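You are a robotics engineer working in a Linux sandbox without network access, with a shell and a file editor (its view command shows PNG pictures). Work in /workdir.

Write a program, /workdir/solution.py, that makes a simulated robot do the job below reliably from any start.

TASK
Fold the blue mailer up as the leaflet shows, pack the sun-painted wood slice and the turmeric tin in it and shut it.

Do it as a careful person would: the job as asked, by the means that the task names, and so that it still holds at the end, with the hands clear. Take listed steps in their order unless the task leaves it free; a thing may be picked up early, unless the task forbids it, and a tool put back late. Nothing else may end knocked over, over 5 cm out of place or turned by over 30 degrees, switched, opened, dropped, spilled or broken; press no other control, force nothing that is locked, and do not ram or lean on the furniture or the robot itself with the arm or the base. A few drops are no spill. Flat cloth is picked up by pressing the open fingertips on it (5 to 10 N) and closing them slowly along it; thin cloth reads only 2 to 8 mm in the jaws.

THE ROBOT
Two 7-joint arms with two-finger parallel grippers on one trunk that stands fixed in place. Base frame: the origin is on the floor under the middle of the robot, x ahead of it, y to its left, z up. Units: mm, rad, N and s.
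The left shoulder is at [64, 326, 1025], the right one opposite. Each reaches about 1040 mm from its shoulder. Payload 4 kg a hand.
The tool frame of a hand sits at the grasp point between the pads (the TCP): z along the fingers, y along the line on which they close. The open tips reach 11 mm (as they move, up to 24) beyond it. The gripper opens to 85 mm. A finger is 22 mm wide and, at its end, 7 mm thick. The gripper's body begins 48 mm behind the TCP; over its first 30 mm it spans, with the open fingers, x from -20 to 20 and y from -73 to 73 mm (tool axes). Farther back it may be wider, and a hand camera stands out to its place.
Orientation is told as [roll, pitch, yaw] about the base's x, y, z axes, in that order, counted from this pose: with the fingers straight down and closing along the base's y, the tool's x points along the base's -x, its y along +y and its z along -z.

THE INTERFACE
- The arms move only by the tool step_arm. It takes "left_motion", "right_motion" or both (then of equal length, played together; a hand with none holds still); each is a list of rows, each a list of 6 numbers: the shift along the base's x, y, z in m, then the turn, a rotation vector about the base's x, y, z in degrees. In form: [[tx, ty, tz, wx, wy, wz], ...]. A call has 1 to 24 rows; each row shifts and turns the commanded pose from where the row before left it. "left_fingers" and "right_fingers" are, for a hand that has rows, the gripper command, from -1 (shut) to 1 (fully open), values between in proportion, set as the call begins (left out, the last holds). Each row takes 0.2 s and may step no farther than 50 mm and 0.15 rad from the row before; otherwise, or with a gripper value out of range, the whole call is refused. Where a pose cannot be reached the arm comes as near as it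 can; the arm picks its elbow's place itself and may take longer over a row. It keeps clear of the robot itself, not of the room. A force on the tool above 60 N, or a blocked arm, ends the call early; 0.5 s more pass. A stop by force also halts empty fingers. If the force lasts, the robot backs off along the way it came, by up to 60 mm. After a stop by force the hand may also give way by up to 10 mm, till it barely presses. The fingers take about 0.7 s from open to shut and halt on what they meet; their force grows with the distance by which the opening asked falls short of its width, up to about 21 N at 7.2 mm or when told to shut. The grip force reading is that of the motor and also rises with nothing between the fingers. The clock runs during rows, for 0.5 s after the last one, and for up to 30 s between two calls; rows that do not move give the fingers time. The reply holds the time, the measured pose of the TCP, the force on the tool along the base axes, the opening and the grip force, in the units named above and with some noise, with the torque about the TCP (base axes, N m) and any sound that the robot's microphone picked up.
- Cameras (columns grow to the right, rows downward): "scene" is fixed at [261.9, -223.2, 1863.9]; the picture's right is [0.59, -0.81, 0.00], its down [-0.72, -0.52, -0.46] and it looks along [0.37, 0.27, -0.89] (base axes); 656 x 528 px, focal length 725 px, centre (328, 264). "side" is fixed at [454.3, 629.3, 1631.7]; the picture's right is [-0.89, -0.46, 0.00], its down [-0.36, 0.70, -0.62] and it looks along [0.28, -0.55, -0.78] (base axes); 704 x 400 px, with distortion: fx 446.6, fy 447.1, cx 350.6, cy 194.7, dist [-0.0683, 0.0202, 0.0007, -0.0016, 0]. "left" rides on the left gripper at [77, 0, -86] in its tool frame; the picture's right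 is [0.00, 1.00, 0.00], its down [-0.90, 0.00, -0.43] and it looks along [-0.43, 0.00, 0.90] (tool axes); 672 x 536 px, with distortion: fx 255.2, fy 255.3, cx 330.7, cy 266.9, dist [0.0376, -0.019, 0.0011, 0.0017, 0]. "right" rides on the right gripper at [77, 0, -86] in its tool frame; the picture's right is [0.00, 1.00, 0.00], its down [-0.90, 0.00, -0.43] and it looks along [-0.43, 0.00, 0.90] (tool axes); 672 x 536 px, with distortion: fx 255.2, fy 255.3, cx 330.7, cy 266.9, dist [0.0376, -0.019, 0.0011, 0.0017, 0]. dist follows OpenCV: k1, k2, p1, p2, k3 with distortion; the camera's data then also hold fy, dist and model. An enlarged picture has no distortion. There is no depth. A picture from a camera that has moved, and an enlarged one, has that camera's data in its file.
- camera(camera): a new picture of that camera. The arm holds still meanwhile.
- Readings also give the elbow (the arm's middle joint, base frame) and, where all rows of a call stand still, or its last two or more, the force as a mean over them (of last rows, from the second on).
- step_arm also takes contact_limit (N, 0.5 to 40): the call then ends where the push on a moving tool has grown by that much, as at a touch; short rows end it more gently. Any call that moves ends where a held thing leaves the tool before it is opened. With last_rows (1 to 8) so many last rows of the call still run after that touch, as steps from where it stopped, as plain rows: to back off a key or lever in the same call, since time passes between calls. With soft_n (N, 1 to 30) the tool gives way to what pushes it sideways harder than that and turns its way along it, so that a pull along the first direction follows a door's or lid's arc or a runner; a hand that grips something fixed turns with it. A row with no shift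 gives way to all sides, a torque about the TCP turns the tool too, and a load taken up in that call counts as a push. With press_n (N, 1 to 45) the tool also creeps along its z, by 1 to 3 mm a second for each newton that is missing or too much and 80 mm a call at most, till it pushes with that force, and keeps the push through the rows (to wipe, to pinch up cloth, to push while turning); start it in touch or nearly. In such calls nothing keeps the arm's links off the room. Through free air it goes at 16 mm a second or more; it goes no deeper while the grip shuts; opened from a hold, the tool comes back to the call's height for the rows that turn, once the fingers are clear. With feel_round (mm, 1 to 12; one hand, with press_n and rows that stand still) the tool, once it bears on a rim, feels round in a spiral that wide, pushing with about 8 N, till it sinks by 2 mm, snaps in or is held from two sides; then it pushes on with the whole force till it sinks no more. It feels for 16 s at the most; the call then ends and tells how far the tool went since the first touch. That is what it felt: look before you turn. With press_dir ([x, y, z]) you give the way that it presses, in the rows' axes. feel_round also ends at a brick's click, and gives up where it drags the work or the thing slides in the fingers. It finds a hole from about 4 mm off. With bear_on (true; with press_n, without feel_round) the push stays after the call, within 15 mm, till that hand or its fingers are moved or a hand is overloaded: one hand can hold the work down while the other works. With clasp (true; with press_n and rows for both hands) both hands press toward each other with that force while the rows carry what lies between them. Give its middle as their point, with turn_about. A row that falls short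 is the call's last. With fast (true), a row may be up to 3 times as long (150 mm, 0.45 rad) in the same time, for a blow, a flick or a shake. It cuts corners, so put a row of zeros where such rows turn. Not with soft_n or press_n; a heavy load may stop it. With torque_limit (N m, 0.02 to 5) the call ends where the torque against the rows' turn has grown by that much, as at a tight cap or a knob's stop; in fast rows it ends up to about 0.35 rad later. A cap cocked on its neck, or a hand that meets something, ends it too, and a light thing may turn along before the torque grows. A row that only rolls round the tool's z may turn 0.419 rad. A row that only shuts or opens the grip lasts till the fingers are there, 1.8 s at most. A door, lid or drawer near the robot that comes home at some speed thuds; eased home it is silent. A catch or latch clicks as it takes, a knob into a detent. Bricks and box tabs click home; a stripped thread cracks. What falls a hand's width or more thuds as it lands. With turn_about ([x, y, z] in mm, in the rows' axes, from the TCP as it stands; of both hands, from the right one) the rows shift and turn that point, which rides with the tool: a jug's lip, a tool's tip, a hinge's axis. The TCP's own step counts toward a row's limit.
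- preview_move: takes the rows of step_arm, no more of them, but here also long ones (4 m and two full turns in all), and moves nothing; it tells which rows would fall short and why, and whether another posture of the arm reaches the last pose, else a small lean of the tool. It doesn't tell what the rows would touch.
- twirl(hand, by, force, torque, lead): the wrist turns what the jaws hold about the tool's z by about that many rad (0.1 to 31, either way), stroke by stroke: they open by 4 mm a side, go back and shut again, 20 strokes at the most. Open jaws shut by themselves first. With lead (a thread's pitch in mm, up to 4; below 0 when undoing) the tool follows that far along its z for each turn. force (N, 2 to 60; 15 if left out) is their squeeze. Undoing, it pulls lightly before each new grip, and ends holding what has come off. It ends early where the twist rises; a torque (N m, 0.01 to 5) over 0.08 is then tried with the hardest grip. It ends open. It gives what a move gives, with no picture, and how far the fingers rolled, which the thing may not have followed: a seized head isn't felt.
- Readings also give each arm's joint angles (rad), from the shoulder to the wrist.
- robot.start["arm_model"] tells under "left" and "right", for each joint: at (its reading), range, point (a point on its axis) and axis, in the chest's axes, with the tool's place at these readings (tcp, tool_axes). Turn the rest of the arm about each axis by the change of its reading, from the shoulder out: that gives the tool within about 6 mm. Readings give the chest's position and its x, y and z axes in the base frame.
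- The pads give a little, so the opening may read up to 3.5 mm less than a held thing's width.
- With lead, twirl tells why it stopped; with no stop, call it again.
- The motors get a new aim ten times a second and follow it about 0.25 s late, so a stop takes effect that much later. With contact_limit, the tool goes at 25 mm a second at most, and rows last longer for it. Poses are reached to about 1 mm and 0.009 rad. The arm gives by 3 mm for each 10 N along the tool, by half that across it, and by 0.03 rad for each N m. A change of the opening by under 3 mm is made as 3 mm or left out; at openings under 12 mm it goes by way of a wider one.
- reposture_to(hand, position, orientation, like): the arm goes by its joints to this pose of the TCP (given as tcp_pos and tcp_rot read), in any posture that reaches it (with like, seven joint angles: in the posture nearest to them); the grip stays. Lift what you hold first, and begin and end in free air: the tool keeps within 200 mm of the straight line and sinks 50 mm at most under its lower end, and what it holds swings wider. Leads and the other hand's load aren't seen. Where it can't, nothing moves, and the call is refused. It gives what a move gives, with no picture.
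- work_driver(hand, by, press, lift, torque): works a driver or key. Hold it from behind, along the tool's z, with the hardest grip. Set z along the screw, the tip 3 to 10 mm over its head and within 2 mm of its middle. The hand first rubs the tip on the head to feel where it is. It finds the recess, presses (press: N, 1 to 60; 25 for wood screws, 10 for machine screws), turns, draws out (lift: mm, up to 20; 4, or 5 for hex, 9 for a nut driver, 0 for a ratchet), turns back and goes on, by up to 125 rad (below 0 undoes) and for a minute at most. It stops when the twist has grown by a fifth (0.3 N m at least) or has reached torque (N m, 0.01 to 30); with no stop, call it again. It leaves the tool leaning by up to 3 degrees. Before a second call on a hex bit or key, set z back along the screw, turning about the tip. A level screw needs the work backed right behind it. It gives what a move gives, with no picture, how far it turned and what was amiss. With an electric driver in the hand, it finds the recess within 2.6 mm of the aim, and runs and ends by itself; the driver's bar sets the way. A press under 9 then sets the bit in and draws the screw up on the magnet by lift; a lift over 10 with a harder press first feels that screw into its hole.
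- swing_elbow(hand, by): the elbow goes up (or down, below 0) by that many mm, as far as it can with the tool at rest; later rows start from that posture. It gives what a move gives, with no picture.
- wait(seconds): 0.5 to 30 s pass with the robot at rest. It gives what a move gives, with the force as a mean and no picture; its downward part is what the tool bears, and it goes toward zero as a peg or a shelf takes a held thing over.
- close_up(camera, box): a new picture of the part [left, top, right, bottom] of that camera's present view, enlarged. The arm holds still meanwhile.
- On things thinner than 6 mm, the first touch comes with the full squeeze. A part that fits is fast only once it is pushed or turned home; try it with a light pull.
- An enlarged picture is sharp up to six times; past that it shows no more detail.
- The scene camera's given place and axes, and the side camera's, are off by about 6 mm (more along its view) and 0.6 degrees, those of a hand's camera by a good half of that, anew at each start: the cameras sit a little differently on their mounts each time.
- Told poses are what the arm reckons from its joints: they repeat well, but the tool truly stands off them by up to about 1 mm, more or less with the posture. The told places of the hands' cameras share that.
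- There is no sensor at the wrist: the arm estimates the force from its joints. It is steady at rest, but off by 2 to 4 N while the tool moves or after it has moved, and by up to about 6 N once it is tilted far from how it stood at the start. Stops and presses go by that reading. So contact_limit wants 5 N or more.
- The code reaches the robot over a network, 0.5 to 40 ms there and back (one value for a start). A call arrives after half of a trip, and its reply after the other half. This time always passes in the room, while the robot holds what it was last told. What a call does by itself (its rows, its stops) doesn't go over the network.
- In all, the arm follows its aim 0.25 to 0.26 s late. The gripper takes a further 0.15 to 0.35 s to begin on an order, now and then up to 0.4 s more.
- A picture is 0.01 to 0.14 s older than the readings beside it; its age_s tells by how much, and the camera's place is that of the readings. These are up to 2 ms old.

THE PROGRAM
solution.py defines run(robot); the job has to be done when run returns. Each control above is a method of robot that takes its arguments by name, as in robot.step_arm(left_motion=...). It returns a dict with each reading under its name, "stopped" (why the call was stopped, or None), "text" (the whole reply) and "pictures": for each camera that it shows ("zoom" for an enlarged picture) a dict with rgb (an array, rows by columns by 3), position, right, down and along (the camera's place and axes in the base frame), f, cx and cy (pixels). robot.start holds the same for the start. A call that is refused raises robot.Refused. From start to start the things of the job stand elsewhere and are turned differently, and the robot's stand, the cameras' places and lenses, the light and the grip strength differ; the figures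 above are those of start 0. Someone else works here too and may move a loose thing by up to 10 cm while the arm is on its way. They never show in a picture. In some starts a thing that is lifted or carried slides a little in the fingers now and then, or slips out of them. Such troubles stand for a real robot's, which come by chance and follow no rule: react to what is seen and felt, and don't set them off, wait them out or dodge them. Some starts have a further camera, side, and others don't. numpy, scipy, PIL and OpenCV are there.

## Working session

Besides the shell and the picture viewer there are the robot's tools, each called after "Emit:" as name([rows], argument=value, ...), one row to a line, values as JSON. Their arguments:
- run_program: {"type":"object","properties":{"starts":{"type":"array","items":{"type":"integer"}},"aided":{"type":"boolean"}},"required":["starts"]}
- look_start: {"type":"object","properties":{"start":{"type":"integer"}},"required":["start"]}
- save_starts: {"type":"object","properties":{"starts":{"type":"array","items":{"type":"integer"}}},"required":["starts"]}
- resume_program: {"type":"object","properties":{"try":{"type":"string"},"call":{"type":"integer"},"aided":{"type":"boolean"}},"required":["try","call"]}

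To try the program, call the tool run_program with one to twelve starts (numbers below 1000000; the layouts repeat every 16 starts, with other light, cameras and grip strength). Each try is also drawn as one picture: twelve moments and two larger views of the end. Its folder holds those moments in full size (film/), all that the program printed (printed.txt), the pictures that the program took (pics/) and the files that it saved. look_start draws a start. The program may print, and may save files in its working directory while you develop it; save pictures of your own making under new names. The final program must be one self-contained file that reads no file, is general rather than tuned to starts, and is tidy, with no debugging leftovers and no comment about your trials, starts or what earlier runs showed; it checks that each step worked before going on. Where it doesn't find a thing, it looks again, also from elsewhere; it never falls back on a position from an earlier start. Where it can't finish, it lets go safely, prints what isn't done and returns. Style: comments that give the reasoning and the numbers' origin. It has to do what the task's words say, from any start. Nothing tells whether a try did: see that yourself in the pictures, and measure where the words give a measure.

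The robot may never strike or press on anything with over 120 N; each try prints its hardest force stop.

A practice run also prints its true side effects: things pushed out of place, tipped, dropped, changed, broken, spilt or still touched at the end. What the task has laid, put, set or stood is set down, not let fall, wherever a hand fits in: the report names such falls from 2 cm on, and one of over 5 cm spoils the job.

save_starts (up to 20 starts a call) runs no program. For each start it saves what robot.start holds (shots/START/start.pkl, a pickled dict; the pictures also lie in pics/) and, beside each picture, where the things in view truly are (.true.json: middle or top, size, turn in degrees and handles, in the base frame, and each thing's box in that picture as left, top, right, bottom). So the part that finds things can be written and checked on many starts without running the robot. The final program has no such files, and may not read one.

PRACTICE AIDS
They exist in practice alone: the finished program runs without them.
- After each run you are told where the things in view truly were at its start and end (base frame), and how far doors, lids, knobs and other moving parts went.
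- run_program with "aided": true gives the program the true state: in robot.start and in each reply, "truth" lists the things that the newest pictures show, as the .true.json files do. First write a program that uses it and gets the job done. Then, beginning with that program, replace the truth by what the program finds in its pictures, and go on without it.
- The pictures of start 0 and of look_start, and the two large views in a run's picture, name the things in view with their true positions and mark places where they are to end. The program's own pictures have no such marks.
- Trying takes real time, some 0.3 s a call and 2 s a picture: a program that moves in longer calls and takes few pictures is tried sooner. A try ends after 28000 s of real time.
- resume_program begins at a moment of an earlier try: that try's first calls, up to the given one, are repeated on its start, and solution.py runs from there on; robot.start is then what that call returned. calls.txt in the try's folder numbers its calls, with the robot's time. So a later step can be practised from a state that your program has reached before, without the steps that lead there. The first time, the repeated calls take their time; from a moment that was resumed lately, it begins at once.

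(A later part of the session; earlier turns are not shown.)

```bash
cd /workdir && wc -l src/*.py && cat dev/build.sh && cat src/a_head.py && cat src/c_arms.py
```

```text
  158 src/a_head.py
  206 src/b_vision.py
  245 src/c_arms.py
  626 src/d_job.py
 1235 total
#!/bin/bash
# usage: build.sh final | build.sh dev "RESUME=None;STOP_AT=None;VERBOSE=0;TRIES=1"
cd /workdir
cat src/a_head.py src/b_vision.py src/c_arms.py src/d_job.py > /tmp/sol.py
if [ "$1" = dev ]; then cat dev/hook.py >> /tmp/sol.py; echo "RESUME=None;STOP_AT=None;VERBOSE=0;PRE=None;INJECT={}" >> /tmp/sol.py; echo "$2" >> /tmp/sol.py; fi
python3 -m py_compile /tmp/sol.py && cp /tmp/sol.py solution.py
"""Fold the blue mailer as its leaflet shows, pack the wood slice and the tin in it, and shut it.

Card springs back, so each crease is folded well past square while the other hand holds the
work.  The mailer is measured by fitting a model of its panels to the hand cameras' pictures.
Lengths are in mm and angles in degrees.  The mailer's frame has its origin under the middle of
its floor, u toward the lid, v to the left and z up.  s is a side (1 left, -1 right) and k an
end (-1 front, 1 back).
"""
import re

import cv2
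import numpy as np
from scipy.spatial.transform import Rotation

LEFT, RIGHT = 1, -1
FRONT, BACK = -1, 1
SIDES = (LEFT, RIGHT)
NAME = {LEFT: "left", RIGHT: "right"}
END = {FRONT: "front", BACK: "back"}
SLICE, TIN = "wood slice", "turmeric tin"


class Hitch(Exception):
    """A step did not go as it should."""


# ---------------------------------------------------------------- geometry

def vec(*values):
    return np.array(values, float)


def sin(angle):
    return np.sin(np.radians(angle))


def cos(angle):
    return np.cos(np.radians(angle))


def frame(shift=(0, 0, 0), turn=(0, 0, 0)):
    """4 x 4 pose from a shift and a rotation vector."""
    pose = np.eye(4)
    pose[:3, :3] = cv2.Rodrigues(np.radians(np.array(turn, float)))[0]
    pose[:3, 3] = shift
    return pose


def about(point, turn):
    return frame(point, turn) @ frame(-np.array(point, float))


def carry(pose, points):
    return np.asarray(points, float) @ pose[:3, :3].T + pose[:3, 3]


def shifted(pose, *shift):
    return frame(shift) @ pose


def backed(pose, distance):
    """The tool pose drawn back along its fingers."""
    return pose @ frame((0, 0, -distance))


def gap(start, end):
    """Shift and rotation vector that lead from one pose to another."""
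    turn = Rotation.from_matrix(end[:3, :3] @ start[:3, :3].T).as_rotvec()
    return end[:3, 3] - start[:3, 3], np.degrees(turn)


def sweep(start, end, step):
    """Even steps from start (left out) to end."""
    return np.linspace(start, end, max(1, int(np.ceil(abs(end - start) / step))) + 1)[1:]


# ---------------------------------------------------------------- the mailer
# All sizes were measured on the flat blank in rectified close pictures.

CARD = 2.7                      # thickness
HALF_U, HALF_V = 51.5, 83.0     # from the floor's middle to its creases
WALL, LID = 59.0, 99.0          # crease to crease
EAR_V, WING_V = 79.0, 71.0      # creases of the ears and of the lid's wings
EAR_END, FLAP_U = 127.0, 52.4   # the inner corners between an ear and a side flap


def panel_table():
    """name: (parent, point on the crease, its axis, outline), as the blank lies flat."""
    def both_halves(half):
        return half + [(u, -v) for u, v in half[::-1]]

    rim, brow = HALF_U + WALL, HALF_U + WALL + LID
    notch = [(11 * cos(a) - rim, 11 * sin(a)) for a in (1, 30, 60, 90)]
    tuck = [(brow, 67.3), (241, 67.3), (249.6, 64.9), (256.5, 59.9), (260.4, 53), (262, 45)]
    ear = [(54.1, EAR_V), (54.1, 123.1), (58, EAR_END), (92.1, EAR_END), (106.4, 102.4), (108, EAR_V)]
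    wing = [(112.3, WING_V), (113.8, 79.7), (118.8, 89.5), (127.1, 100.4), (139.5, 111.3),
            (154.3, 121.6), (184.9, 121.6), (202.4, WING_V)]
    table = {
        "floor": (None, None, None, both_halves([(-HALF_U, HALF_V), (HALF_U, HALF_V)])),
        "front": ("floor", (-HALF_U, 0), (0, 1), both_halves(notch + [(-rim, 80.3), (-HALF_U, 80.3)])),
        "back": ("floor", (HALF_U, 0), (0, -1), both_halves([(HALF_U, 80.3), (rim, 80.3)])),
        "lid": ("back", (rim, 0), (0, -1), both_halves([(rim, 72.4), (brow, 72.4)])),
        "tuck": ("lid", (brow, 0), (0, -1), both_halves(tuck))}
    for s in SIDES:
        side = NAME[s]
        for name, parent, crease, outline in (
                ("front ear", "front", EAR_V, [(-u, v) for u, v in ear]),
                ("back ear", "back", EAR_V, ear),
                ("outer", "floor", HALF_V, [(-FLAP_U, HALF_V), (-FLAP_U, 142), (FLAP_U, 142), (FLAP_U, HALF_V)]),
                ("top", side + " outer", 142, [(-48.8, 142), (-48.8, 149), (48.8, 149), (48.8, 142)]),
                ("inner", side + " top", 149, [(-48.8, 149), (-45.6, 205.6), (45.6, 205.6), (48.8, 149)]),
                ("wing", "lid", WING_V, wing)):
            table[f"{side} {name}"] = (parent, (0, s * crease), (s, 0), [(u, s * v) for u, v in outline])
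    return table


PANELS = panel_table()


def panel_poses(pose, folds):
    """Pose of every panel's middle plane, given the floor's pose and the creases' angles."""
    poses = {}
    for name, (parent, point, axis, _) in PANELS.items():
        if parent is None:
            poses[name] = pose @ frame((0, 0, CARD / 2))
        else:
            poses[name] = poses[parent] @ about((*point, 0), vec(*axis, 0) * folds[name])
    return np.array(list(poses.values()))


def panel_samples():
    """Points every 5 mm round each panel with their outward ways, and points every 22 mm within."""
    rims, faces = [], []
    for index, (_, _, _, outline) in enumerate(PANELS.values()):
        corners = np.array(outline, np.float32)
        sense = np.sign(cv2.contourArea(corners, oriented=True))
        for a, b in zip(corners, np.roll(corners, -1, 0)):
            length = np.linalg.norm(b - a)
            count = max(1, round(length / 5))
            along = (b - a) / length
            rims += [(index, *(a + (b - a) * (i + 0.5) / count), sense * along[1], -sense * along[0])
                     for i in range(count)]
        low, high = corners.min(0) + 4, corners.max(0) - 4
        faces += [(index, u, v) for u in np.linspace(low[0], high[0], int((high - low)[0] / 22) + 2)
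                  for v in np.linspace(low[1], high[1], int((high - low)[1] / 22) + 2)
                  if cv2.pointPolygonTest(corners, (u, v), True) > 3]
    return np.array(rims), np.array(faces)


RIMS, FACES = panel_samples()


def on_panels(poses, index, uv, height=0.0):
    """Points of the flat blank, taken to where their panels are."""
    local = np.c_[uv, np.broadcast_to(height, len(uv)), np.ones(len(uv))]
    return np.einsum("nij,nj->ni", poses[np.asarray(index, int), :3], local)


# ---------------------------------------------------------------- moving

DOWNWARD = np.diag([-1.0, 1.0, -1.0])   # the tool's axes at roll, pitch and yaw 0
# Elbow up and out, wrist not flipped.  The arms are mirror images, so it serves for both.
POSTURE = vec(-0.6, 0.7, -0.7, 1.4, 0.0, 1.1, 1.6)
OPEN = 85.0


def tip_reach(opening):
    """How far the fingertips stand beyond the TCP: 24 mm shut, 11 mm wide open."""
    return 24 - 13 * (max(opening, 0) / OPEN) ** 2.6


class Arms:
    """Takes the hands along lists of poses in the base frame, and watches what they hold."""

    def __init__(self, robot):
        self.robot = robot
        self.reading = robot.start
        self.aim = {s: self.pose(s) for s in SIDES}   # the poses that the next rows start from
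        self.held = {}                                # side: opening on what the hand holds
        self.clicks = 0                               # heard so far

    def resync(self, sides):
        """The robot's own aim drifts by some mm from the sum of the rows; in free air it is the pose."""
        self.aim.update({s: self.pose(s) for s in sides})

    def pose(self, s):
        pose = frame(self.reading[NAME[s] + "_tcp_pos"])
        pose[:3, :3] = Rotation.from_euler("xyz", self.reading[NAME[s] + "_tcp_rot"]).as_matrix() @ DOWNWARD
        return pose

    def opening(self, s):
        return self.reading[NAME[s] + "_grip_width"]

    def twisted(self, s):
        """Whether the wrist has flipped over, which would bring its last joint to its limit."""
        return abs(self.reading[NAME[s] + "_joint angles"][4] - POSTURE[4]) > 1.3

    def reposture(self, s, pose):
        turns = Rotation.from_matrix(pose[:3, :3] @ DOWNWARD).as_euler("xyz")
        try:
            self.reading = self.robot.reposture_to(hand=NAME[s], position=pose[:3, 3].tolist(),
                                                   orientation=turns.tolist(), like=POSTURE.tolist())
        except self.robot.Refused as refusal:
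            raise Hitch(f"the {NAME[s]} arm cannot change its posture") from refusal
        self.resync([s])

    def track(self, paths, step, turn):
        """The paths cut into rows; the hands pass their n-th poses together."""
        track = [{s: self.aim[s] for s in paths}]
        for n in range(max(map(len, paths.values()))):
            start = track[-1]
            gaps = {s: gap(start[s], path[min(n, len(path) - 1)]) for s, path in paths.items()}
            count = int(max(np.ceil(max(np.linalg.norm(shift) / step, np.linalg.norm(spin) / turn, 1))
                            for shift, spin in gaps.values()))
            for part in np.arange(1, count + 1) / count:
                track.append({s: shifted(about(start[s][:3, 3], spin * part) @ start[s], *shift * part)
                              for s, (shift, spin) in gaps.items()})
        return track[1:]

    def move(self, paths, grip=None, step=40, turn=7.5, rest=0, limit=None):
        """paths is {side: poses}; grip an opening for all of them or {side: opening}.

        step and turn bound a row, rest adds still rows, limit ends at so strong a touch."""
        grip = grip if isinstance(grip, dict) else {} if grip is None else dict.fromkeys(paths, grip)
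        for s in grip:
            self.held.pop(s, None)
        track = self.track(paths, step, turn)
        track += track[-1:] * rest
        for _ in range(len(track) // 24 + 5):
            orders = {NAME[s] + "_motion": [] for s in paths}
            for poses in track[:24]:
                for s, pose in poses.items():
                    shift, spin = gap(self.aim[s], pose)
                    orders[NAME[s] + "_motion"].append([*(shift / 1000).tolist(), *spin.tolist()])
                    self.aim[s] = pose
            orders.update({NAME[s] + "_fingers": 2 * width / OPEN - 1 for s, width in grip.items()})
            if limit:
                orders["contact_limit"] = limit
            self.reading = self.robot.step_arm(**orders)
            self.clicks += bool(re.search("heard:.*click", self.reading["text"]))
            grip, track = {}, self.rest_of(track, step, turn)
            if not track:
                return
        raise Hitch("a move keeps being stopped")

    def rest_of(self, track, step, turn):
        """Check the reply to a track's first rows, and give the rows that are still to go."""
        stopped, short = self.reading["stopped"], "out of reach" in self.reading["text"]
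        if stopped or short:
            self.resync(track[0])
        for s, width in list(self.held.items()):
            if self.opening(s) < width / 2:
                del self.held[s]
                raise Hitch(f"the {NAME[s]} hand lost its hold")
        if short:
            raise Hitch("a pose is out of reach")
        if not stopped:
            return track[24:]
        if "held thing left" not in stopped:
            raise Hitch(stopped.split(";")[0])
        # Leaving card that the open fingers only pressed on is reported too: go on from that row.
        row = re.search(r"row (\d+)", stopped)
        left = track[int(row.group(1)) - 1 if row else 0:]
        return self.track({s: [poses[s] for poses in left] for s in track[0]}, step, turn)

    def fingers(self, s, opening):
        """Set the fingers with the hand at rest, and give the opening that they come to."""
        self.move({s: [self.aim[s]]}, grip=opening, rest=1)
        return self.opening(s)

    def take(self, s, thickness, what):
        """Shut the fingers on something of known thickness."""
        width = self.fingers(s, 0)
        # The pads give by up to 3.5 mm on a thick thing; card that sits askew reads thicker.
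        if not max(thickness / 2, thickness - 6) < width < thickness + 4:
            raise Hitch(f"the {NAME[s]} hand shut to {width} mm instead of on {what}")
        self.held[s] = width


# ---------------------------------------------------------------- poses of the hands
# In the mailer's frame.  A fingertip is 22 mm wide (tool x) and 6.5 mm thick (tool y).

def tool(point, along, camera, at=(0, 0, 24)):
    """Pose with the fingers along one way and the camera toward another, its point `at` on point."""
    z = vec(*along) / np.linalg.norm(along)
    x = vec(*camera) - z * (z @ camera)
    x /= np.linalg.norm(x)
    pose = frame(point)
    pose[:3, :3] = np.c_[x, np.cross(z, x), z]
    return pose @ frame(-vec(*at))


def inward(s, u, v, z, pitch, at=(0, 0, 24)):
    """From side s, pitched down toward the middle, the camera on top and the jaws closing along u."""
    return tool((u, s * v, z), (0, -s * cos(pitch), -sin(pitch)), (0, -s * sin(pitch), cos(pitch)), at)


def lookout(s, number):
    """Places to look from, clear of the upright lid; a free hand also waits there.

    The first two take in the whole mailer with its lid up, from behind and from in front.  The
    others are closer and differ by turns about two axes, which is what tells a camera's mount."""
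    u, v, z, pitch, yaw = ((60, 200, 220, 45, -15), (-55, 200, 215, 48, 18), (0, 220, 145, 55, 0),
                           (-90, 190, 160, 72, 55), (20, 200, 180, 90, 0), (100, 200, 180, 80, -50))[number]
    return about((u, s * v, z), (0, 0, s * yaw)) @ inward(s, u, v, z, pitch)


def wall_pinch(s, k, angle, v, height, slant):
    """Pads on both faces of the front or back wall, the tips at v and `height` from its crease.

    The fingers slant in from the side: that keeps the knuckles off the table and the floor."""
    up, out = vec(k * cos(angle), 0, sin(angle)), vec(0, s, 0)
    return tool(vec(k * HALF_U, s * v, CARD / 2) + up * height,
                -up * cos(slant) - out * sin(slant), up * sin(slant) - out * cos(slant))


def front_pinch(angle):
    return wall_pinch(RIGHT, FRONT, angle, 45, 38, 52)


def back_pinch(angle):
    """On the back wall's left end and its ear, as the lid covers the wall's upper edge."""
    return wall_pinch(LEFT, BACK, angle, 76, 38, 55)


def holding(s, angle):
    """The pinch that steadies the mailer; it clears the side wall when that is up."""
    return wall_pinch(s, FRONT, angle, 25, 46, 45)


def holding_steeply(s, angle):
    """The same beyond the wall's middle, where the knuckles pass between the folded wings."""
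    return wall_pinch(s, FRONT, angle, -22, 44, 25)


def scoop(angle, opening):
    """The open hand, set for the pinch at 48 degrees, with the front wall's edge on its lower pad."""
    pinch = front_pinch(48)
    edge = WALL * vec(cos(48) - cos(angle), 0, sin(angle) - sin(48))
    across = vec(sin(48), 0, cos(48)) * (opening - CARD) / 2
    return shifted(backed(pinch, tip_reach(opening) - 24), *edge + across)


def on_front_edge(angle):
    """The shut left fingertips on the upper edge of the front wall, where it leans over the floor."""
    point = (-HALF_U - WALL * cos(angle), 35, CARD / 2 * (1 - cos(angle)) + WALL * sin(angle))
    return tool(point, (0, -sin(20), -cos(20)), (-1, 0, 0), (0, 6.5, 24))


def on_back(angle, height=72, v=15, lean=25):
    """The shut right fingertips' corner on the outside of the back wall and lid."""
    point = vec(HALF_U, -v, CARD / 2) + height * vec(cos(angle), 0, sin(angle))
    return tool(point + vec(sin(angle), 0, -cos(angle)) * CARD / 2, (0, sin(lean), -cos(lean)), (1, 0, 0),
                (-11, 6.5, 24))


def rolling(s, v, z, pitch, opening=0):
    """Jaws that close across the side wall's creases, the outer pad's tip at v and z.

    The hand leans 22 degrees to the front, so that its camera stays clear of the lid."""
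    along = vec(0, -s * cos(pitch), -sin(pitch)) * cos(22) + vec(sin(22), 0, 0)
    return tool((-6, s * v, z), along, (1, 0, 0), (0, -s * opening / 2, tip_reach(opening)))


def tuck_axes(lid, tuck):
    """The tuck flap's crease, the way from it along the flap, and the flap's outward normal."""
    crease = vec(HALF_U - LID * sin(lid), 0, CARD / 2 + WALL + LID * cos(lid))
    return crease, vec(-sin(lid + tuck), 0, cos(lid + tuck)), vec(cos(lid + tuck), 0, sin(lid + tuck))


def tuck_pinch(lid, tuck):
    crease, along, _ = tuck_axes(lid, tuck)
    return tool(crease + along * 20 + (0, 36, 0), vec(0, -cos(25), 0) - along * sin(25), -along)


def astride(lid, tuck, opening):
    """Astride the lid's front crease: one tip 30 mm down the tuck flap, the other on the lid.

    One finger alone slides off the flap; two of them set both angles at once."""
    crease, along, outward = tuck_axes(lid, tuck)
    _, forward, above = tuck_axes(lid, 0)
    front = crease + along * 30 + outward * CARD / 2
    depth = (crease - front) @ above + CARD / 2
    span = above * depth - forward * np.sqrt(opening ** 2 - depth ** 2)
    lean = max(0, np.degrees(np.arctan2(span[2], span[0])))
    return tool(front, (sin(lean), 0, -cos(lean)), (0, 1, 0), (0, -opening / 2, tip_reach(opening)))


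def on_lid(lid, lean, opening):
    """The rear fingertip on the lid, 25 mm behind its front crease."""
    crease, forward, above = tuck_axes(lid, 0)
    return tool(crease - forward * 25 + above * CARD / 2, (sin(lean), 0, -cos(lean)), (0, 1, 0),
                (0, opening / 2, tip_reach(opening)))


def around_thing(under, bearing, lean):
    """Round a thing that rests at the point `under`, the hand leaning toward a bearing.

    The tips come to 5.5 mm above the thing's underside."""
    toward = vec(cos(bearing), sin(bearing), 0)
    return tool(vec(*under) + (0, 0, 10.5), -toward * sin(lean) - (0, 0, cos(lean)), toward, (0, 0, 15))
```

```bash
cd /workdir && cat src/b_vision.py
```

```text
# ---------------------------------------------------------------- seeing

class View:
    """A picture without distortion, sorted into blue card, warm wood and the rest."""

    def __init__(self, camera, picture):
        self.camera = camera
        self.focal = vec(picture["f"], picture.get("fy", picture["f"]))
        self.centre = vec(picture["cx"], picture["cy"]) - 0.5   # to pixel indices
        self.told = np.eye(4)
        self.told[:3] = np.array([picture[key] for key in ("right", "down", "along", "position")], float).T
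        self.mount = np.eye(4)
        rgb = np.asarray(picture["rgb"], np.float32)
        if picture.get("dist") is not None:
            lens = np.array([[self.focal[0], 0, self.centre[0]], [0, self.focal[1], self.centre[1]], [0, 0, 1]])
            rgb = cv2.undistort(rgb, lens, np.array(picture["dist"], float))
        self.rgb = cv2.GaussianBlur(rgb, (0, 0), 0.6)
        red, blue = self.rgb[..., 0], self.rgb[..., 2]
        self.contrast = blue - red
        # log(blue / red) is about 0.7 on the card, 0 on the grey robot and -0.45 on the wood.
        tint = np.log((blue + 4) / (red + 4))
        self.kind = (tint > 0.35).astype(np.float32) - ((tint < -0.1) & (red > 35))

    @property
    def pose(self):
        return self.told @ self.mount

    def pixels(self, points):
        local = (points - self.pose[:3, 3]) @ self.pose[:3, :3]
        return local[..., :2] / np.maximum(local[..., 2:], 10) * self.focal + self.centre

    def read(self, image, pixels):
        """The image's values at a two-dimensional array of pixels; 0 outside it."""
        return cv2.remap(image, pixels.astype(np.float32), None, cv2.INTER_LINEAR)

    def from_above(self, image, plane, us, vs):
        """The image as it lies in a pose's u-v plane, rows along u."""
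        u, v = np.meshgrid(us, vs, indexing="ij")
        return self.read(image, self.pixels(carry(plane, np.dstack([u, v, 0 * u]))))

    def faces(self, poses):
        """Height, over each panel's middle plane, of the face that the camera sees."""
        return np.sign(np.sum(poses[:, :3, 2] * (self.pose[:3, 3] - poses[:, :3, 3]), axis=1)) * CARD / 2

    def cover(self, poses):
        """The pixels that the panels would fill."""
        cover = np.zeros(self.kind.shape, np.uint8)
        for pose, height, (_, _, _, outline) in zip(poses, self.faces(poses), PANELS.values()):
            corners = self.pixels(carry(pose, [(u, v, height) for u, v in outline]))
            cv2.fillPoly(cover, [np.round(np.clip(corners, -5e3, 5e3) * 8).astype(np.int32)], 1, shift=3)
        return cover


def search_mailer(views, pose, folds, reach, turn):
    """Try shifts and turns on the table for the pose that puts most card on blue and least on wood."""
    points = on_panels(panel_poses(np.eye(4), folds), FACES[:, 0], FACES[:, 1:])
    # Blue counts less than wood, or the pose would shrink from parts that an arm hides.
    merits = [np.minimum(view.kind, 0.3) for view in views]
    for reach, step, turn, turn_step in ((reach, 14, turn, 10), (15, 3, 10, 2)):
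        span = np.arange(-(reach // step), reach // step + 1) * step
        shifts = np.array([(x, y, 0) for x in span for y in span], float)
        best = []
        for yaw in np.arange(-turn, turn + 1, turn_step):
            turned = about(pose[:3, 3], (0, 0, yaw)) @ pose
            tried = carry(turned, points)[None] + shifts[:, None]
            score = sum(view.read(merit, view.pixels(tried)).mean(1) for view, merit in zip(views, merits))
            # Of poses that fit alike, the one nearest to the expected wins.
            score = score - 1e-4 * (np.linalg.norm(shifts, axis=1) + abs(yaw))
            best.append((score.max(), frame(shifts[score.argmax()]) @ turned))
        pose = max(best, key=lambda found: found[0])[1]
    return pose


def search_fold(views, pose, folds, name):
    """Try a crease's whole range for the angle that covers most blue and least wood."""
    def score(angle):
        poses = panel_poses(pose, {**folds, name: angle})
        # Where the outline cannot tell, 10 pixels a degree keep the expected angle.
        return sum(np.sum(view.kind * view.cover(poses)) for view in views) - 10 * abs(angle - folds[name])

    return max([folds[name], *range(-10, 101, 10)], key=score)


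def match_outline(view, poses, reach):
    """Pair the model's outline with the nearest blue-to-wood edge within reach pixels.

    Gives the paired samples, the height of the face that shows, the edges' pixels and normals,
    and how many samples are not hidden by the robot."""
    panel = RIMS[:, 0].astype(int)
    height = view.faces(poses)[panel]
    ray = on_panels(poses, panel, RIMS[:, 1:3]) - view.pose[:3, 3]
    facing = abs(np.sum(ray * poses[panel, :3, 2], axis=1)) / np.linalg.norm(ray, axis=1)
    spot, outside, onward = (view.pixels(on_panels(poses, panel, RIMS[:, 1:3] + step, height))
                             for step in (0, RIMS[:, 3:], RIMS[:, [4, 3]] * (1, -1)))
    normal = (onward - spot)[:, ::-1] * (1, -1)
    normal /= np.linalg.norm(normal, axis=1, keepdims=True) + 1e-9
    normal *= np.sign(np.sum((outside - spot) * normal, axis=1))[:, None]
    cover = view.cover(poses)
    beyond = spot[:, None] + normal[:, None] * vec(2.5, 5)[:, None]
    in_picture = np.all((spot > 6) & (spot < vec(*cover.shape[::-1]) - 7), axis=1)
    # A panel that is seen nearly edge on shows its brown cut edge rather than a blue face.
    index = np.flatnonzero(in_picture & (facing > 0.25) & ~view.read(cover, beyond).any(1))
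    if not len(index):
        return index, height[index], spot[index], normal[index], 0
    spot, normal = spot[index], normal[index]
    offsets = np.arange(-reach - 3, reach + 3.1, 0.5)
    line = spot[:, None] + normal[:, None] * offsets[:, None]
    kind, contrast = view.read(view.kind, line), view.read(view.contrast, line)
    fall = contrast[:, :-4] - contrast[:, 4:]
    before, here, after = fall[:, 3:-5], fall[:, 4:-4], fall[:, 5:-3]
    edge = (here >= before) & (here > after) & (here > 12) & (kind[:, :-12] > 0.5) & (kind[:, 12:] < -0.5)
    place = offsets[6:-6] + 0.25 * (before - after) / np.minimum(before - 2 * here + after, -1e-6)
    nearest = np.where(edge, abs(place), np.inf).argmin(1)
    rows = np.arange(len(index))
    found = edge[rows, nearest]
    edges = spot + normal * place[rows, nearest][:, None]
    middle = len(offsets) // 2
    shown = (abs(kind[:, middle - 6]) > 0.5) & (abs(kind[:, middle + 6]) > 0.5)
    return index[found], height[index[found]], edges[found], normal[found], int((shown | found).sum())


def fit_mailer(views, pose, folds, pose_slack, fold_slack, mounts=None):
    """Refine the pose, some creases' angles and, if given, the cameras' mounts by their outline.

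    A slack says how far a value may be expected to be off; pose_slack has three shifts and three
    turns, 0 where fixed.  Gives the pose, the angles and the share of the outline that fits."""
    cameras = list(mounts or ())
    # The task gives the hand cameras' mounts as off by about 3.5 mm and 0.35 degrees.
    slack = np.r_[pose_slack, list(fold_slack.values()), np.tile([4, 4, 4, 0.5, 0.5, 0.5], len(cameras))]
    free = np.flatnonzero(slack)

    def unpack(scaled):
        values = np.zeros(len(slack))
        values[free] = scaled * slack[free]
        changes = dict(zip(fold_slack, values[6:]))
        for camera, mount in zip(cameras, values[6 + len(changes):].reshape(-1, 6)):
            mounts[camera] = frame(mount[:3], mount[3:])
        for view in views if cameras else ():
            view.mount = mounts[view.camera]
        return pose @ frame(values[:3], values[3:6]), {n: a + changes.get(n, 0) for n, a in folds.items()}

    def misses(scaled, matches):
        poses = panel_poses(*unpack(scaled))
        return np.concatenate([
            np.sum((view.pixels(on_panels(poses, RIMS[i, 0], RIMS[i, 1:3], height)) - edges) * normal, axis=1)
            for view, (i, height, edges, normal, _) in zip(views, matches)])

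    scaled = np.zeros(len(free))
    for reach in (16, 16, 12, 8, 6, 4, 3, 3):
        poses = panel_poses(*unpack(scaled))
        matches = [match_outline(view, poses, reach) for view in views]
        miss = misses(scaled, matches)
        slopes = np.array([misses(scaled + step, matches) - miss for step in np.eye(len(free)) * 0.01]).T / 0.01
        # Neighbouring samples err together, so each counts as if it were 2 pixels uncertain.
        weighted = slopes.T / (1 + (miss * 4 / reach) ** 2) / 2 ** 2
        scaled = scaled - np.linalg.solve(weighted @ slopes + np.eye(len(free)), weighted @ miss + scaled)
    # The card's thickness alone blurs a fold's outline by about 2 pixels.
    good = np.sum(abs(misses(scaled, matches)) < 2.5)
    return (*unpack(scaled), good / max(100, sum(match[-1] for match in matches)))


def find_thing(view, name, plane, reach):
    """Middle of a thing's top within reach of a plane's origin, or None."""
    span = np.arange(-reach - 30, reach + 31.0)
    red, green, blue = np.log(view.from_above(view.rgb, plane, span, span) + 4).transpose(2, 0, 1)
    u, v = np.mgrid[-28:29, -28:29]
    radius, bearing = np.hypot(u, v), np.arctan2(v, u)

    def mean(image, where, weight=1.0):
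        return cv2.filter2D(image, -1, (where * weight / where.sum()).astype(np.float32))

    if name == TIN:
        # A green rim, 20 to 26 mm from the middle, all round a brighter white label.
        greenness = green - np.maximum(red, blue)
        rim, label = (radius > 21) & (radius < 25.5), radius < 18
        sectors = [mean(greenness, rim & (np.cos(bearing - k * np.pi / 3) > 0.86)) for k in range(6)]
        score = mean(greenness, rim) - mean(greenness, label)
        sure = (np.min(sectors, axis=0) > 0.05) & (mean(red, label) > mean(red, rim) + 0.25) & (score > 0.1)
    else:
        # Eight red rays, 14 to 22 mm out, round a yellow middle.  Their wave's share of the ring's
        # variation would be 0.71 for a pure sine; edges and wood grain stay under 0.3.
        redness, rays = red - green, (radius > 15) & (radius < 21)
        score = np.hypot(mean(redness, rays, np.cos(8 * bearing)), mean(redness, rays, np.sin(8 * bearing)))
        spread = np.sqrt(np.maximum(mean(redness ** 2, rays) - mean(redness, rays) ** 2, 1e-4))
        yellower = mean(green - blue, radius < 6) - mean(green - blue, rays)
        sure = (score > 0.42 * spread) & (score > 0.012) & (yellower > 0.1) & (mean(red - blue, rays) > 0)
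    score = (score * sure)[30:-30, 30:-30]
    row, column = np.unravel_index(score.argmax(), score.shape)
    return carry(plane, (row - reach, column - reach, 0)) if score.max() > 0 else None


def find_table_edge(views, height, y):
    """x of the table's front edge near y, where the dull floor gives way to the warm wood."""
    xs, ys = np.arange(340.0, 620.0), np.arange(y - 90.0, y + 90.0, 2)
    rises = []
    for view in views:
        red = view.from_above(view.rgb[..., 0], frame((0, 0, height)), xs, ys)
        # The brightest fifth passes over card and fingers, medians over 15 mm over the planks' joints.
        profile = np.log(np.percentile(red, 80, axis=1) + 4)
        level = np.median(np.lib.stride_tricks.sliding_window_view(profile, 15), axis=1)
        sharp = profile[17:-13] - profile[13:-17]
        rises.append(np.minimum(level[15:-1] - level[:-16], sharp) * (np.median(red[:-30], axis=1) > 0))
    rise = np.median(rises, axis=0)
    return xs[15 + rise.argmax()] if rise.max() > 0.1 else None
```

```bash
cd /workdir && sed -n 1,330p src/d_job.py
```

```text
# ---------------------------------------------------------------- the job

THING_WIDTH, THING_HEIGHT = 53.5, 16.5   # both things, to half a millimetre
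USUAL_TABLE = 740.0                      # only the first guess at the table's height
WORK_X = 590.0                           # where both arms reach the mailer from every side
SHOULDER = vec(64, 326, 1025)            # the left one, from the task
TRIES = 4


def side_creases(s):
    return [f"{NAME[s]} {panel}" for panel in ("outer", "top", "inner")]


def ear_creases(s):
    return [f"{NAME[s]} {END[k]} ear" for k in (FRONT, BACK)]


class Job:
    def __init__(self, robot):
        self.robot = robot
        self.arms = Arms(robot)
        self.mounts = {NAME[s]: np.eye(4) for s in SIDES}
        self.station = frame((WORK_X, 0, USUAL_TABLE))   # on the table, 100 mm in from its edge
        self.box = self.station                          # the mailer's pose
        self.folds = {name: 0.0 for name in PANELS if name != "floor"}
        self.locked = set()                              # creases that a finished side holds square
        self.clicks_before = {}                          # side: clicks heard before it was first rolled
        self.things = {}                                 # name: the middle of its top
        self.packed = []

    # ------------------------------------------------------------ moves in the mailer's frame

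    def go(self, s, *poses, **how):
        self.arms.move({s: [self.box @ pose for pose in poses]}, **how)

    def go_both(self, paths, **how):
        self.arms.move({s: [self.box @ pose for pose in poses] for s, poses in paths.items()}, **how)

    def bear_down(self, s, pose, newtons):
        """Press down at a pose.  The arm gives like a spring, for each newton 0.56 mm up and
        0.22 mm away from its shoulder, so the aim is set that far the other way."""
        pose = self.box @ pose
        away = (pose[:3, 3] - SHOULDER * (1, s, 1)) * (1, 1, 0)
        give = vec(0, 0, 0.56) + 0.22 * away / np.linalg.norm(away)
        self.arms.move({s: [pose, shifted(pose, *-newtons * give)]}, step=4, rest=1)

    def insist(self, s, pose, times):
        """Aim further by what the hand falls short of a pose, which raises its push."""
        for _ in range(times):
            short = (self.box @ pose)[:3, 3] - self.arms.pose(s)[:3, 3]
            self.arms.move({s: [shifted(self.arms.aim[s], *short)]}, step=3, rest=1)

    def straighten(self, s):
        """Give an arm its usual posture, well out to its side, where the hand may swing."""
        outside = self.station @ inward(s, -30, 350, 260, 65)
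        aim = self.arms.aim[s]
        self.arms.move({s: [shifted(aim, *outside[:3, 3] - aim[:3, 3])]})
        self.arms.reposture(s, outside)

    def stand_by(self, sides=SIDES, number=0):
        """Take those of the hands that hold nothing to a lookout."""
        free = [s for s in sides if s not in self.arms.held]
        for s in free:
            if self.arms.twisted(s):
                self.straighten(s)
        goals = {s: self.station @ lookout(s, number) for s in free}
        paths = {s: [goal] for s, goal in goals.items() if np.linalg.norm(gap(self.arms.aim[s], goal)) > 6}
        if paths:
            self.arms.move(paths, grip=OPEN, rest=1)
            self.arms.resync(paths)

    def let_go(self, s):
        """Open a pinch on the front wall and leave it by the front, clear of the lid's flaps."""
        self.arms.fingers(s, 26)
        off = backed(self.arms.aim[s], 38)
        self.arms.move({s: [off, shifted(off, -30, 0, 0), shifted(backed(off, 52), -60, 0, 0)]}, step=20)
        self.stand_by([s])

    def withdraw(self):
        """After a hitch: set down what is held, let go, and take both hands clear."""
        for s in list(self.arms.held):
            aim = self.arms.aim[s]
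            room = carry(aim, (0, 0, 24))[2] - self.station[2, 3] - 4
            try:
                self.arms.move({s: [shifted(aim, 0, 0, -max(room, 0))]}, step=5, limit=7)
            except Hitch:
                pass   # the touch that was looked for
        for s in SIDES:
            if self.arms.opening(s) > 1 and self.arms.opening(s) < 70:
                self.arms.fingers(s, self.arms.opening(s) + (8 if self.arms.opening(s) > 40 else 16))
            self.arms.held.pop(s, None)
        for s in SIDES:
            out = backed(self.arms.pose(s), 70)
            rise = np.clip(self.station[2, 3] + 180 - out[2, 3], 0, None)
            try:
                self.arms.move({s: [out, shifted(out, 0, s * 40, rise)]}, step=20)
            except Hitch as hitch:
                print(f"The {NAME[s]} hand draws back no further: {hitch}.")
        for s in SIDES:
            self.straighten(s)

    # ------------------------------------------------------------ looking

    def view(self, camera):
        view = View(camera, self.robot.camera(camera=camera)["pictures"][camera])
        view.mount = self.mounts.get(camera, view.mount)
        return view

    def views_from(self, numbers):
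        """The free hands' pictures from some lookouts."""
        views = []
        for number in numbers:
            self.stand_by(number=number)
            views += [self.view(NAME[s]) for s in SIDES if s not in self.arms.held]
        return views

    def look(self, unsure=(), aloft=False):
        """Measure the mailer with the free hands' cameras; creases in `unsure` may be at any angle."""
        # Creases that were never bent lie flat; the others rest within some degrees.
        slack = {name: 6 for name, angle in self.folds.items()
                 if name in unsure or (angle != 0 and name not in self.locked)}
        pose_slack = (8, 8, 8, 5, 8, 3) if aloft else (5, 5, 0, 0, 0, 3)

        def fit(pose):
            pose, folds, share = fit_mailer(views, pose, self.folds, pose_slack, slack)
            other = dict(folds)
            for name in unsure:
                other[name] = search_fold(views, pose, other, name)
            return (pose, folds, share) if other == folds else fit_mailer(views, pose, other, pose_slack, slack)

        expected = self.box
        if not aloft:
            yaw = np.degrees(np.arctan2(expected[1, 0], expected[0, 0]))
            expected = frame((*expected[:2, 3], self.station[2, 3]), (0, 0, yaw))
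        for numbers in ((0, 1), (2, 3), (5, 1)):
            views = self.views_from(numbers)
            pose, folds, share = fit(expected)
            if share < 0.85:
                anew = fit(pose if aloft else search_mailer(views, expected, folds, 130, 40))
                pose, folds, share = max((pose, folds, share), anew, key=lambda found: found[2])
            if share > 0.7:
                self.box, self.folds = pose, folds
                return views
        raise Hitch("the mailer is not seen as it should be")

    def confirm(self, expected, within):
        """Look whether creases rest at the angles that a step should have left them at."""
        self.folds.update(expected)
        self.look(unsure=list(expected))
        for name, angle in expected.items():
            if abs(self.folds[name] - angle) > within:
                raise Hitch(f"the {name} crease rests at {self.folds[name]:.0f} degrees")

    def spot(self, name, views):
        """Look for a thing all over the near part of the table in the given views."""
        for view in views:
            for s in SIDES:
                found = find_thing(view, name, self.station @ frame((130, s * 250, THING_HEIGHT)), 260)
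                if found is not None:
                    self.things[name] = found
                    return True
        return False

    def seek(self, name):
        for number in (2, 3, 4, 5, 0, 1):
            if self.spot(name, self.views_from([number]) + [self.view("scene")]):
                return
        raise Hitch(f"the {name} is nowhere to be seen")

    def survey(self):
        """Measure the cameras' mounts, the table and the blank together, and find the things."""
        for s in SIDES:
            self.arms.reposture(s, self.station @ inward(s, -30, 350, 260, 65))
        views = self.views_from((5, 4, 3, 2))
        pose = search_mailer(views[-4:], self.station @ frame((40, 0, 0)), self.folds, 160, 180)
        self.box, _, share = fit_mailer(views, pose, self.folds, (8, 8, 20, 0, 0, 3), {}, self.mounts)
        if share < 0.75:
            raise Hitch("the pictures of the blank do not agree")
        height = self.box[2, 3]
        edge = {s: find_table_edge([v for v in views if v.camera == NAME[s]], height, s * 220) for s in SIDES}
        if None in edge.values():
            raise Hitch("the table's edge is not seen")
        skew = np.degrees(np.arctan2(edge[RIGHT] - edge[LEFT], 440))
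        self.station = frame(((edge[LEFT] + edge[RIGHT]) / 2, 0, height), (0, 0, skew)) @ frame((100, 0, 0))
        for name in (SLICE, TIN):
            if not self.spot(name, views[::-1]):
                self.seek(name)

    # ------------------------------------------------------------ the two things

    def grasp_at(self, s, top, lean):
        """The grasp on a thing on the table.  The hand leans 35 degrees aside from its shoulder:
        straight toward it, the wrist's last joint would be at its limit."""
        toward = SHOULDER * (1, s, 1) - top
        bearing = np.degrees(np.arctan2(toward[1], toward[0])) + s * 35
        return around_thing((*top[:2], self.station[2, 3]), bearing, lean)

    def lean_to_reach(self, s, top):
        """The wrist, 309 mm behind the TCP, can be 735 mm from the shoulder; 25 are kept spare."""
        for lean in range(15, 50, 5):
            wrist = backed(self.grasp_at(s, top, lean), 309)[:3, 3] + (0, 0, 100)
            if np.linalg.norm(wrist - SHOULDER * (1, s, 1)) < 710:
                return lean
        raise Hitch("a thing lies out of reach")

    def pick_up(self, name):
        """Grip a thing where a last close look shows it.  Gives the hand and its lean."""
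        height = 100
        for _ in range(8):
            top = self.things[name]
            s = LEFT if top[1] > 0 else RIGHT
            lean = self.lean_to_reach(s, top)
            self.arms.move({s: [shifted(self.grasp_at(s, top, lean), 0, 0, height)]}, grip=OPEN, rest=1)
            seen = find_thing(self.view(NAME[s]), name, frame(top), 130)
            if seen is None and height == 100:
                self.seek(name)
                continue
            steady = seen is not None and np.linalg.norm(seen - top) < height / 7
            self.things[name] = top if seen is None else seen
            if steady and height < 100:
                self.arms.move({s: [self.grasp_at(s, seen, lean)]}, step=5, limit=10)
                self.arms.take(s, THING_WIDTH, "the " + name)
                return s, lean
            height = 30 if steady else 100
        raise Hitch(f"the {name} does not keep still")

    def park(self, name, s, lean):
        """Carry the held thing, just above the table, to where no flap or hand will come."""
        place = carry(self.station, (160, s * 370, THING_HEIGHT))
        if any(np.linalg.norm(top - place) < 100 for other, top in self.things.items() if other != name):
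            place = place + (0, s * 110, 0)
        down = self.grasp_at(s, place, lean)
        self.arms.move({s: [shifted(self.arms.aim[s], 0, 0, 12), shifted(down, 0, 0, 12)]}, step=20, turn=4)
        self.things[name] = place
        self.arms.move({s: [down]}, step=4)
        self.arms.fingers(s, OPEN)
        self.arms.move({s: [shifted(down, 0, 0, 100)]}, step=25)

    def make_room(self):
        """The flaps sweep 270 mm round the blank, and the hands come in low from both sides."""
        for name in self.things:
            u, v, _ = carry(np.linalg.inv(self.station), self.things[name])
            near = min(np.hypot(u, v), np.linalg.norm(self.things[name] - self.box[:3, 3]))
            if near < 320 or (u < 90 and abs(v) < 450):
                s, lean = self.pick_up(name)
                self.park(name, s, lean)
                self.stand_by([s])

    def find_inside(self, name, views):
        for view in views:
            for layer in range(len(self.packed) + 1):
                plane = self.box @ frame((0, 0, CARD + THING_HEIGHT * (layer + 1)))
                found = find_thing(view, name, plane, 56)
                if found is not None and abs(carry(np.linalg.inv(self.box), found)[0]) < 30:
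                    return found
        return None

    def note_packed(self, name, lookouts):
        """Look into the box for a thing."""
        found = self.find_inside(name, self.look())
        for number in lookouts:
            if found is None:
                found = self.find_inside(name, self.views_from([number]))
        if found is not None:
            self.things[name] = found
            self.packed.append(name)
        return found is not None

    def pack(self, name):
        for s in list(self.arms.held):
            self.let_go(s)
        if self.note_packed(name, ()):
            return
        s, lean = self.pick_up(name)
        if lean > 15:   # leaning further, the hand would not fit into the box
            self.park(name, s, lean)
            s, lean = self.pick_up(name)
        # The things lie staggered, which leaves room for a finger between them.
        u, v, z = 16, -s * 32.5, CARD
        if self.packed:
            first = carry(np.linalg.inv(self.box), self.things[self.packed[0]])
            u, v = -11, -np.sign(first[1]) * 32.5
            if np.hypot(first[0] - u, first[1] - v) < 62:   # no room beside it: on top of it
                u, v, z = np.clip(first[0], -11, 16), np.clip(first[1], -25, 25), CARD + THING_HEIGHT
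        # Tilted 14 degrees about the thing's inner edge, the outer knuckle passes over the wall.
        half = 1 if v > 0 else -1
        down = about((u, v - half * THING_WIDTH / 2, z), (half * 14, 0, 0)) @ around_thing((u, v, z), 180, lean)
        beside = around_thing((-15, s * 210, 12), 180, lean)
        self.arms.move({s: [shifted(self.arms.aim[s], 0, 0, 12), self.box @ beside]}, step=20, turn=4)
        self.go(s, shifted(beside, 0, 0, 62), shifted(down, -15 - u, 0, 74 - z), shifted(down, 0, 0, 50),
                step=20, turn=4)
        self.go(s, shifted(down, 0, 0, 12), step=8)
        self.go(s, down, step=3)
        self.arms.fingers(s, self.arms.opening(s) + 8)
        self.go(s, shifted(down, 0, 0, 20), step=5)
        self.go(s, shifted(down, 0, 0, 50), shifted(down, -15 - u, 0, 90), shifted(beside, 0, 0, 110), step=25)
        if not self.note_packed(name, (2, 3, 4)):
            raise Hitch(f"the {name} is not seen in the box")

    # ------------------------------------------------------------ front and back wall

    def slide_to_edge(self):
        """Slide the flat blank till its front wall stands 26 mm over the table's edge.

        Two fingertips in diagonally opposite inner corners of the outline cage it."""
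        goal = self.station @ frame((-16, 0, 0))
        for _ in range(TRIES):
            self.look()
            shift, turn = gap(self.box, goal)
            if abs(shift[0]) < 5 and abs(shift[1]) < 20 and abs(turn[2]) < 3:
                return
            # Take the pair of corners that lies further from the table's edge.
            rear = LEFT if turn[2] < 0 else RIGHT

            def corners(room, *heights):
                return {s: [inward(s, s * rear * (FLAP_U + 6.5 + room), EAR_END + 11 + room, z, 90)
                            for z in heights] for s in SIDES}

            self.go_both(corners(8, 80, 15), grip=0)
            self.go_both(corners(8, -2), step=4, limit=14)
            self.go_both(corners(0.7, -2), step=3)
            start, cage = self.box, corners(0.7, -2)
            parts = sweep(0, 1, 1 / (1 + np.linalg.norm(shift) / 8 + abs(turn[2]) / 3))
            way = [shifted(about(start[:3, 3], turn * part) @ start, *shift * part) for part in parts]
            self.arms.move({s: [pose @ cage[s][0] for pose in way] for s in SIDES}, rest=1)
            self.box = goal
            self.go_both(corners(6, 0, 10), step=4)
            self.go_both(corners(6, 80))
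        raise Hitch("the blank does not come to the table's edge")
```

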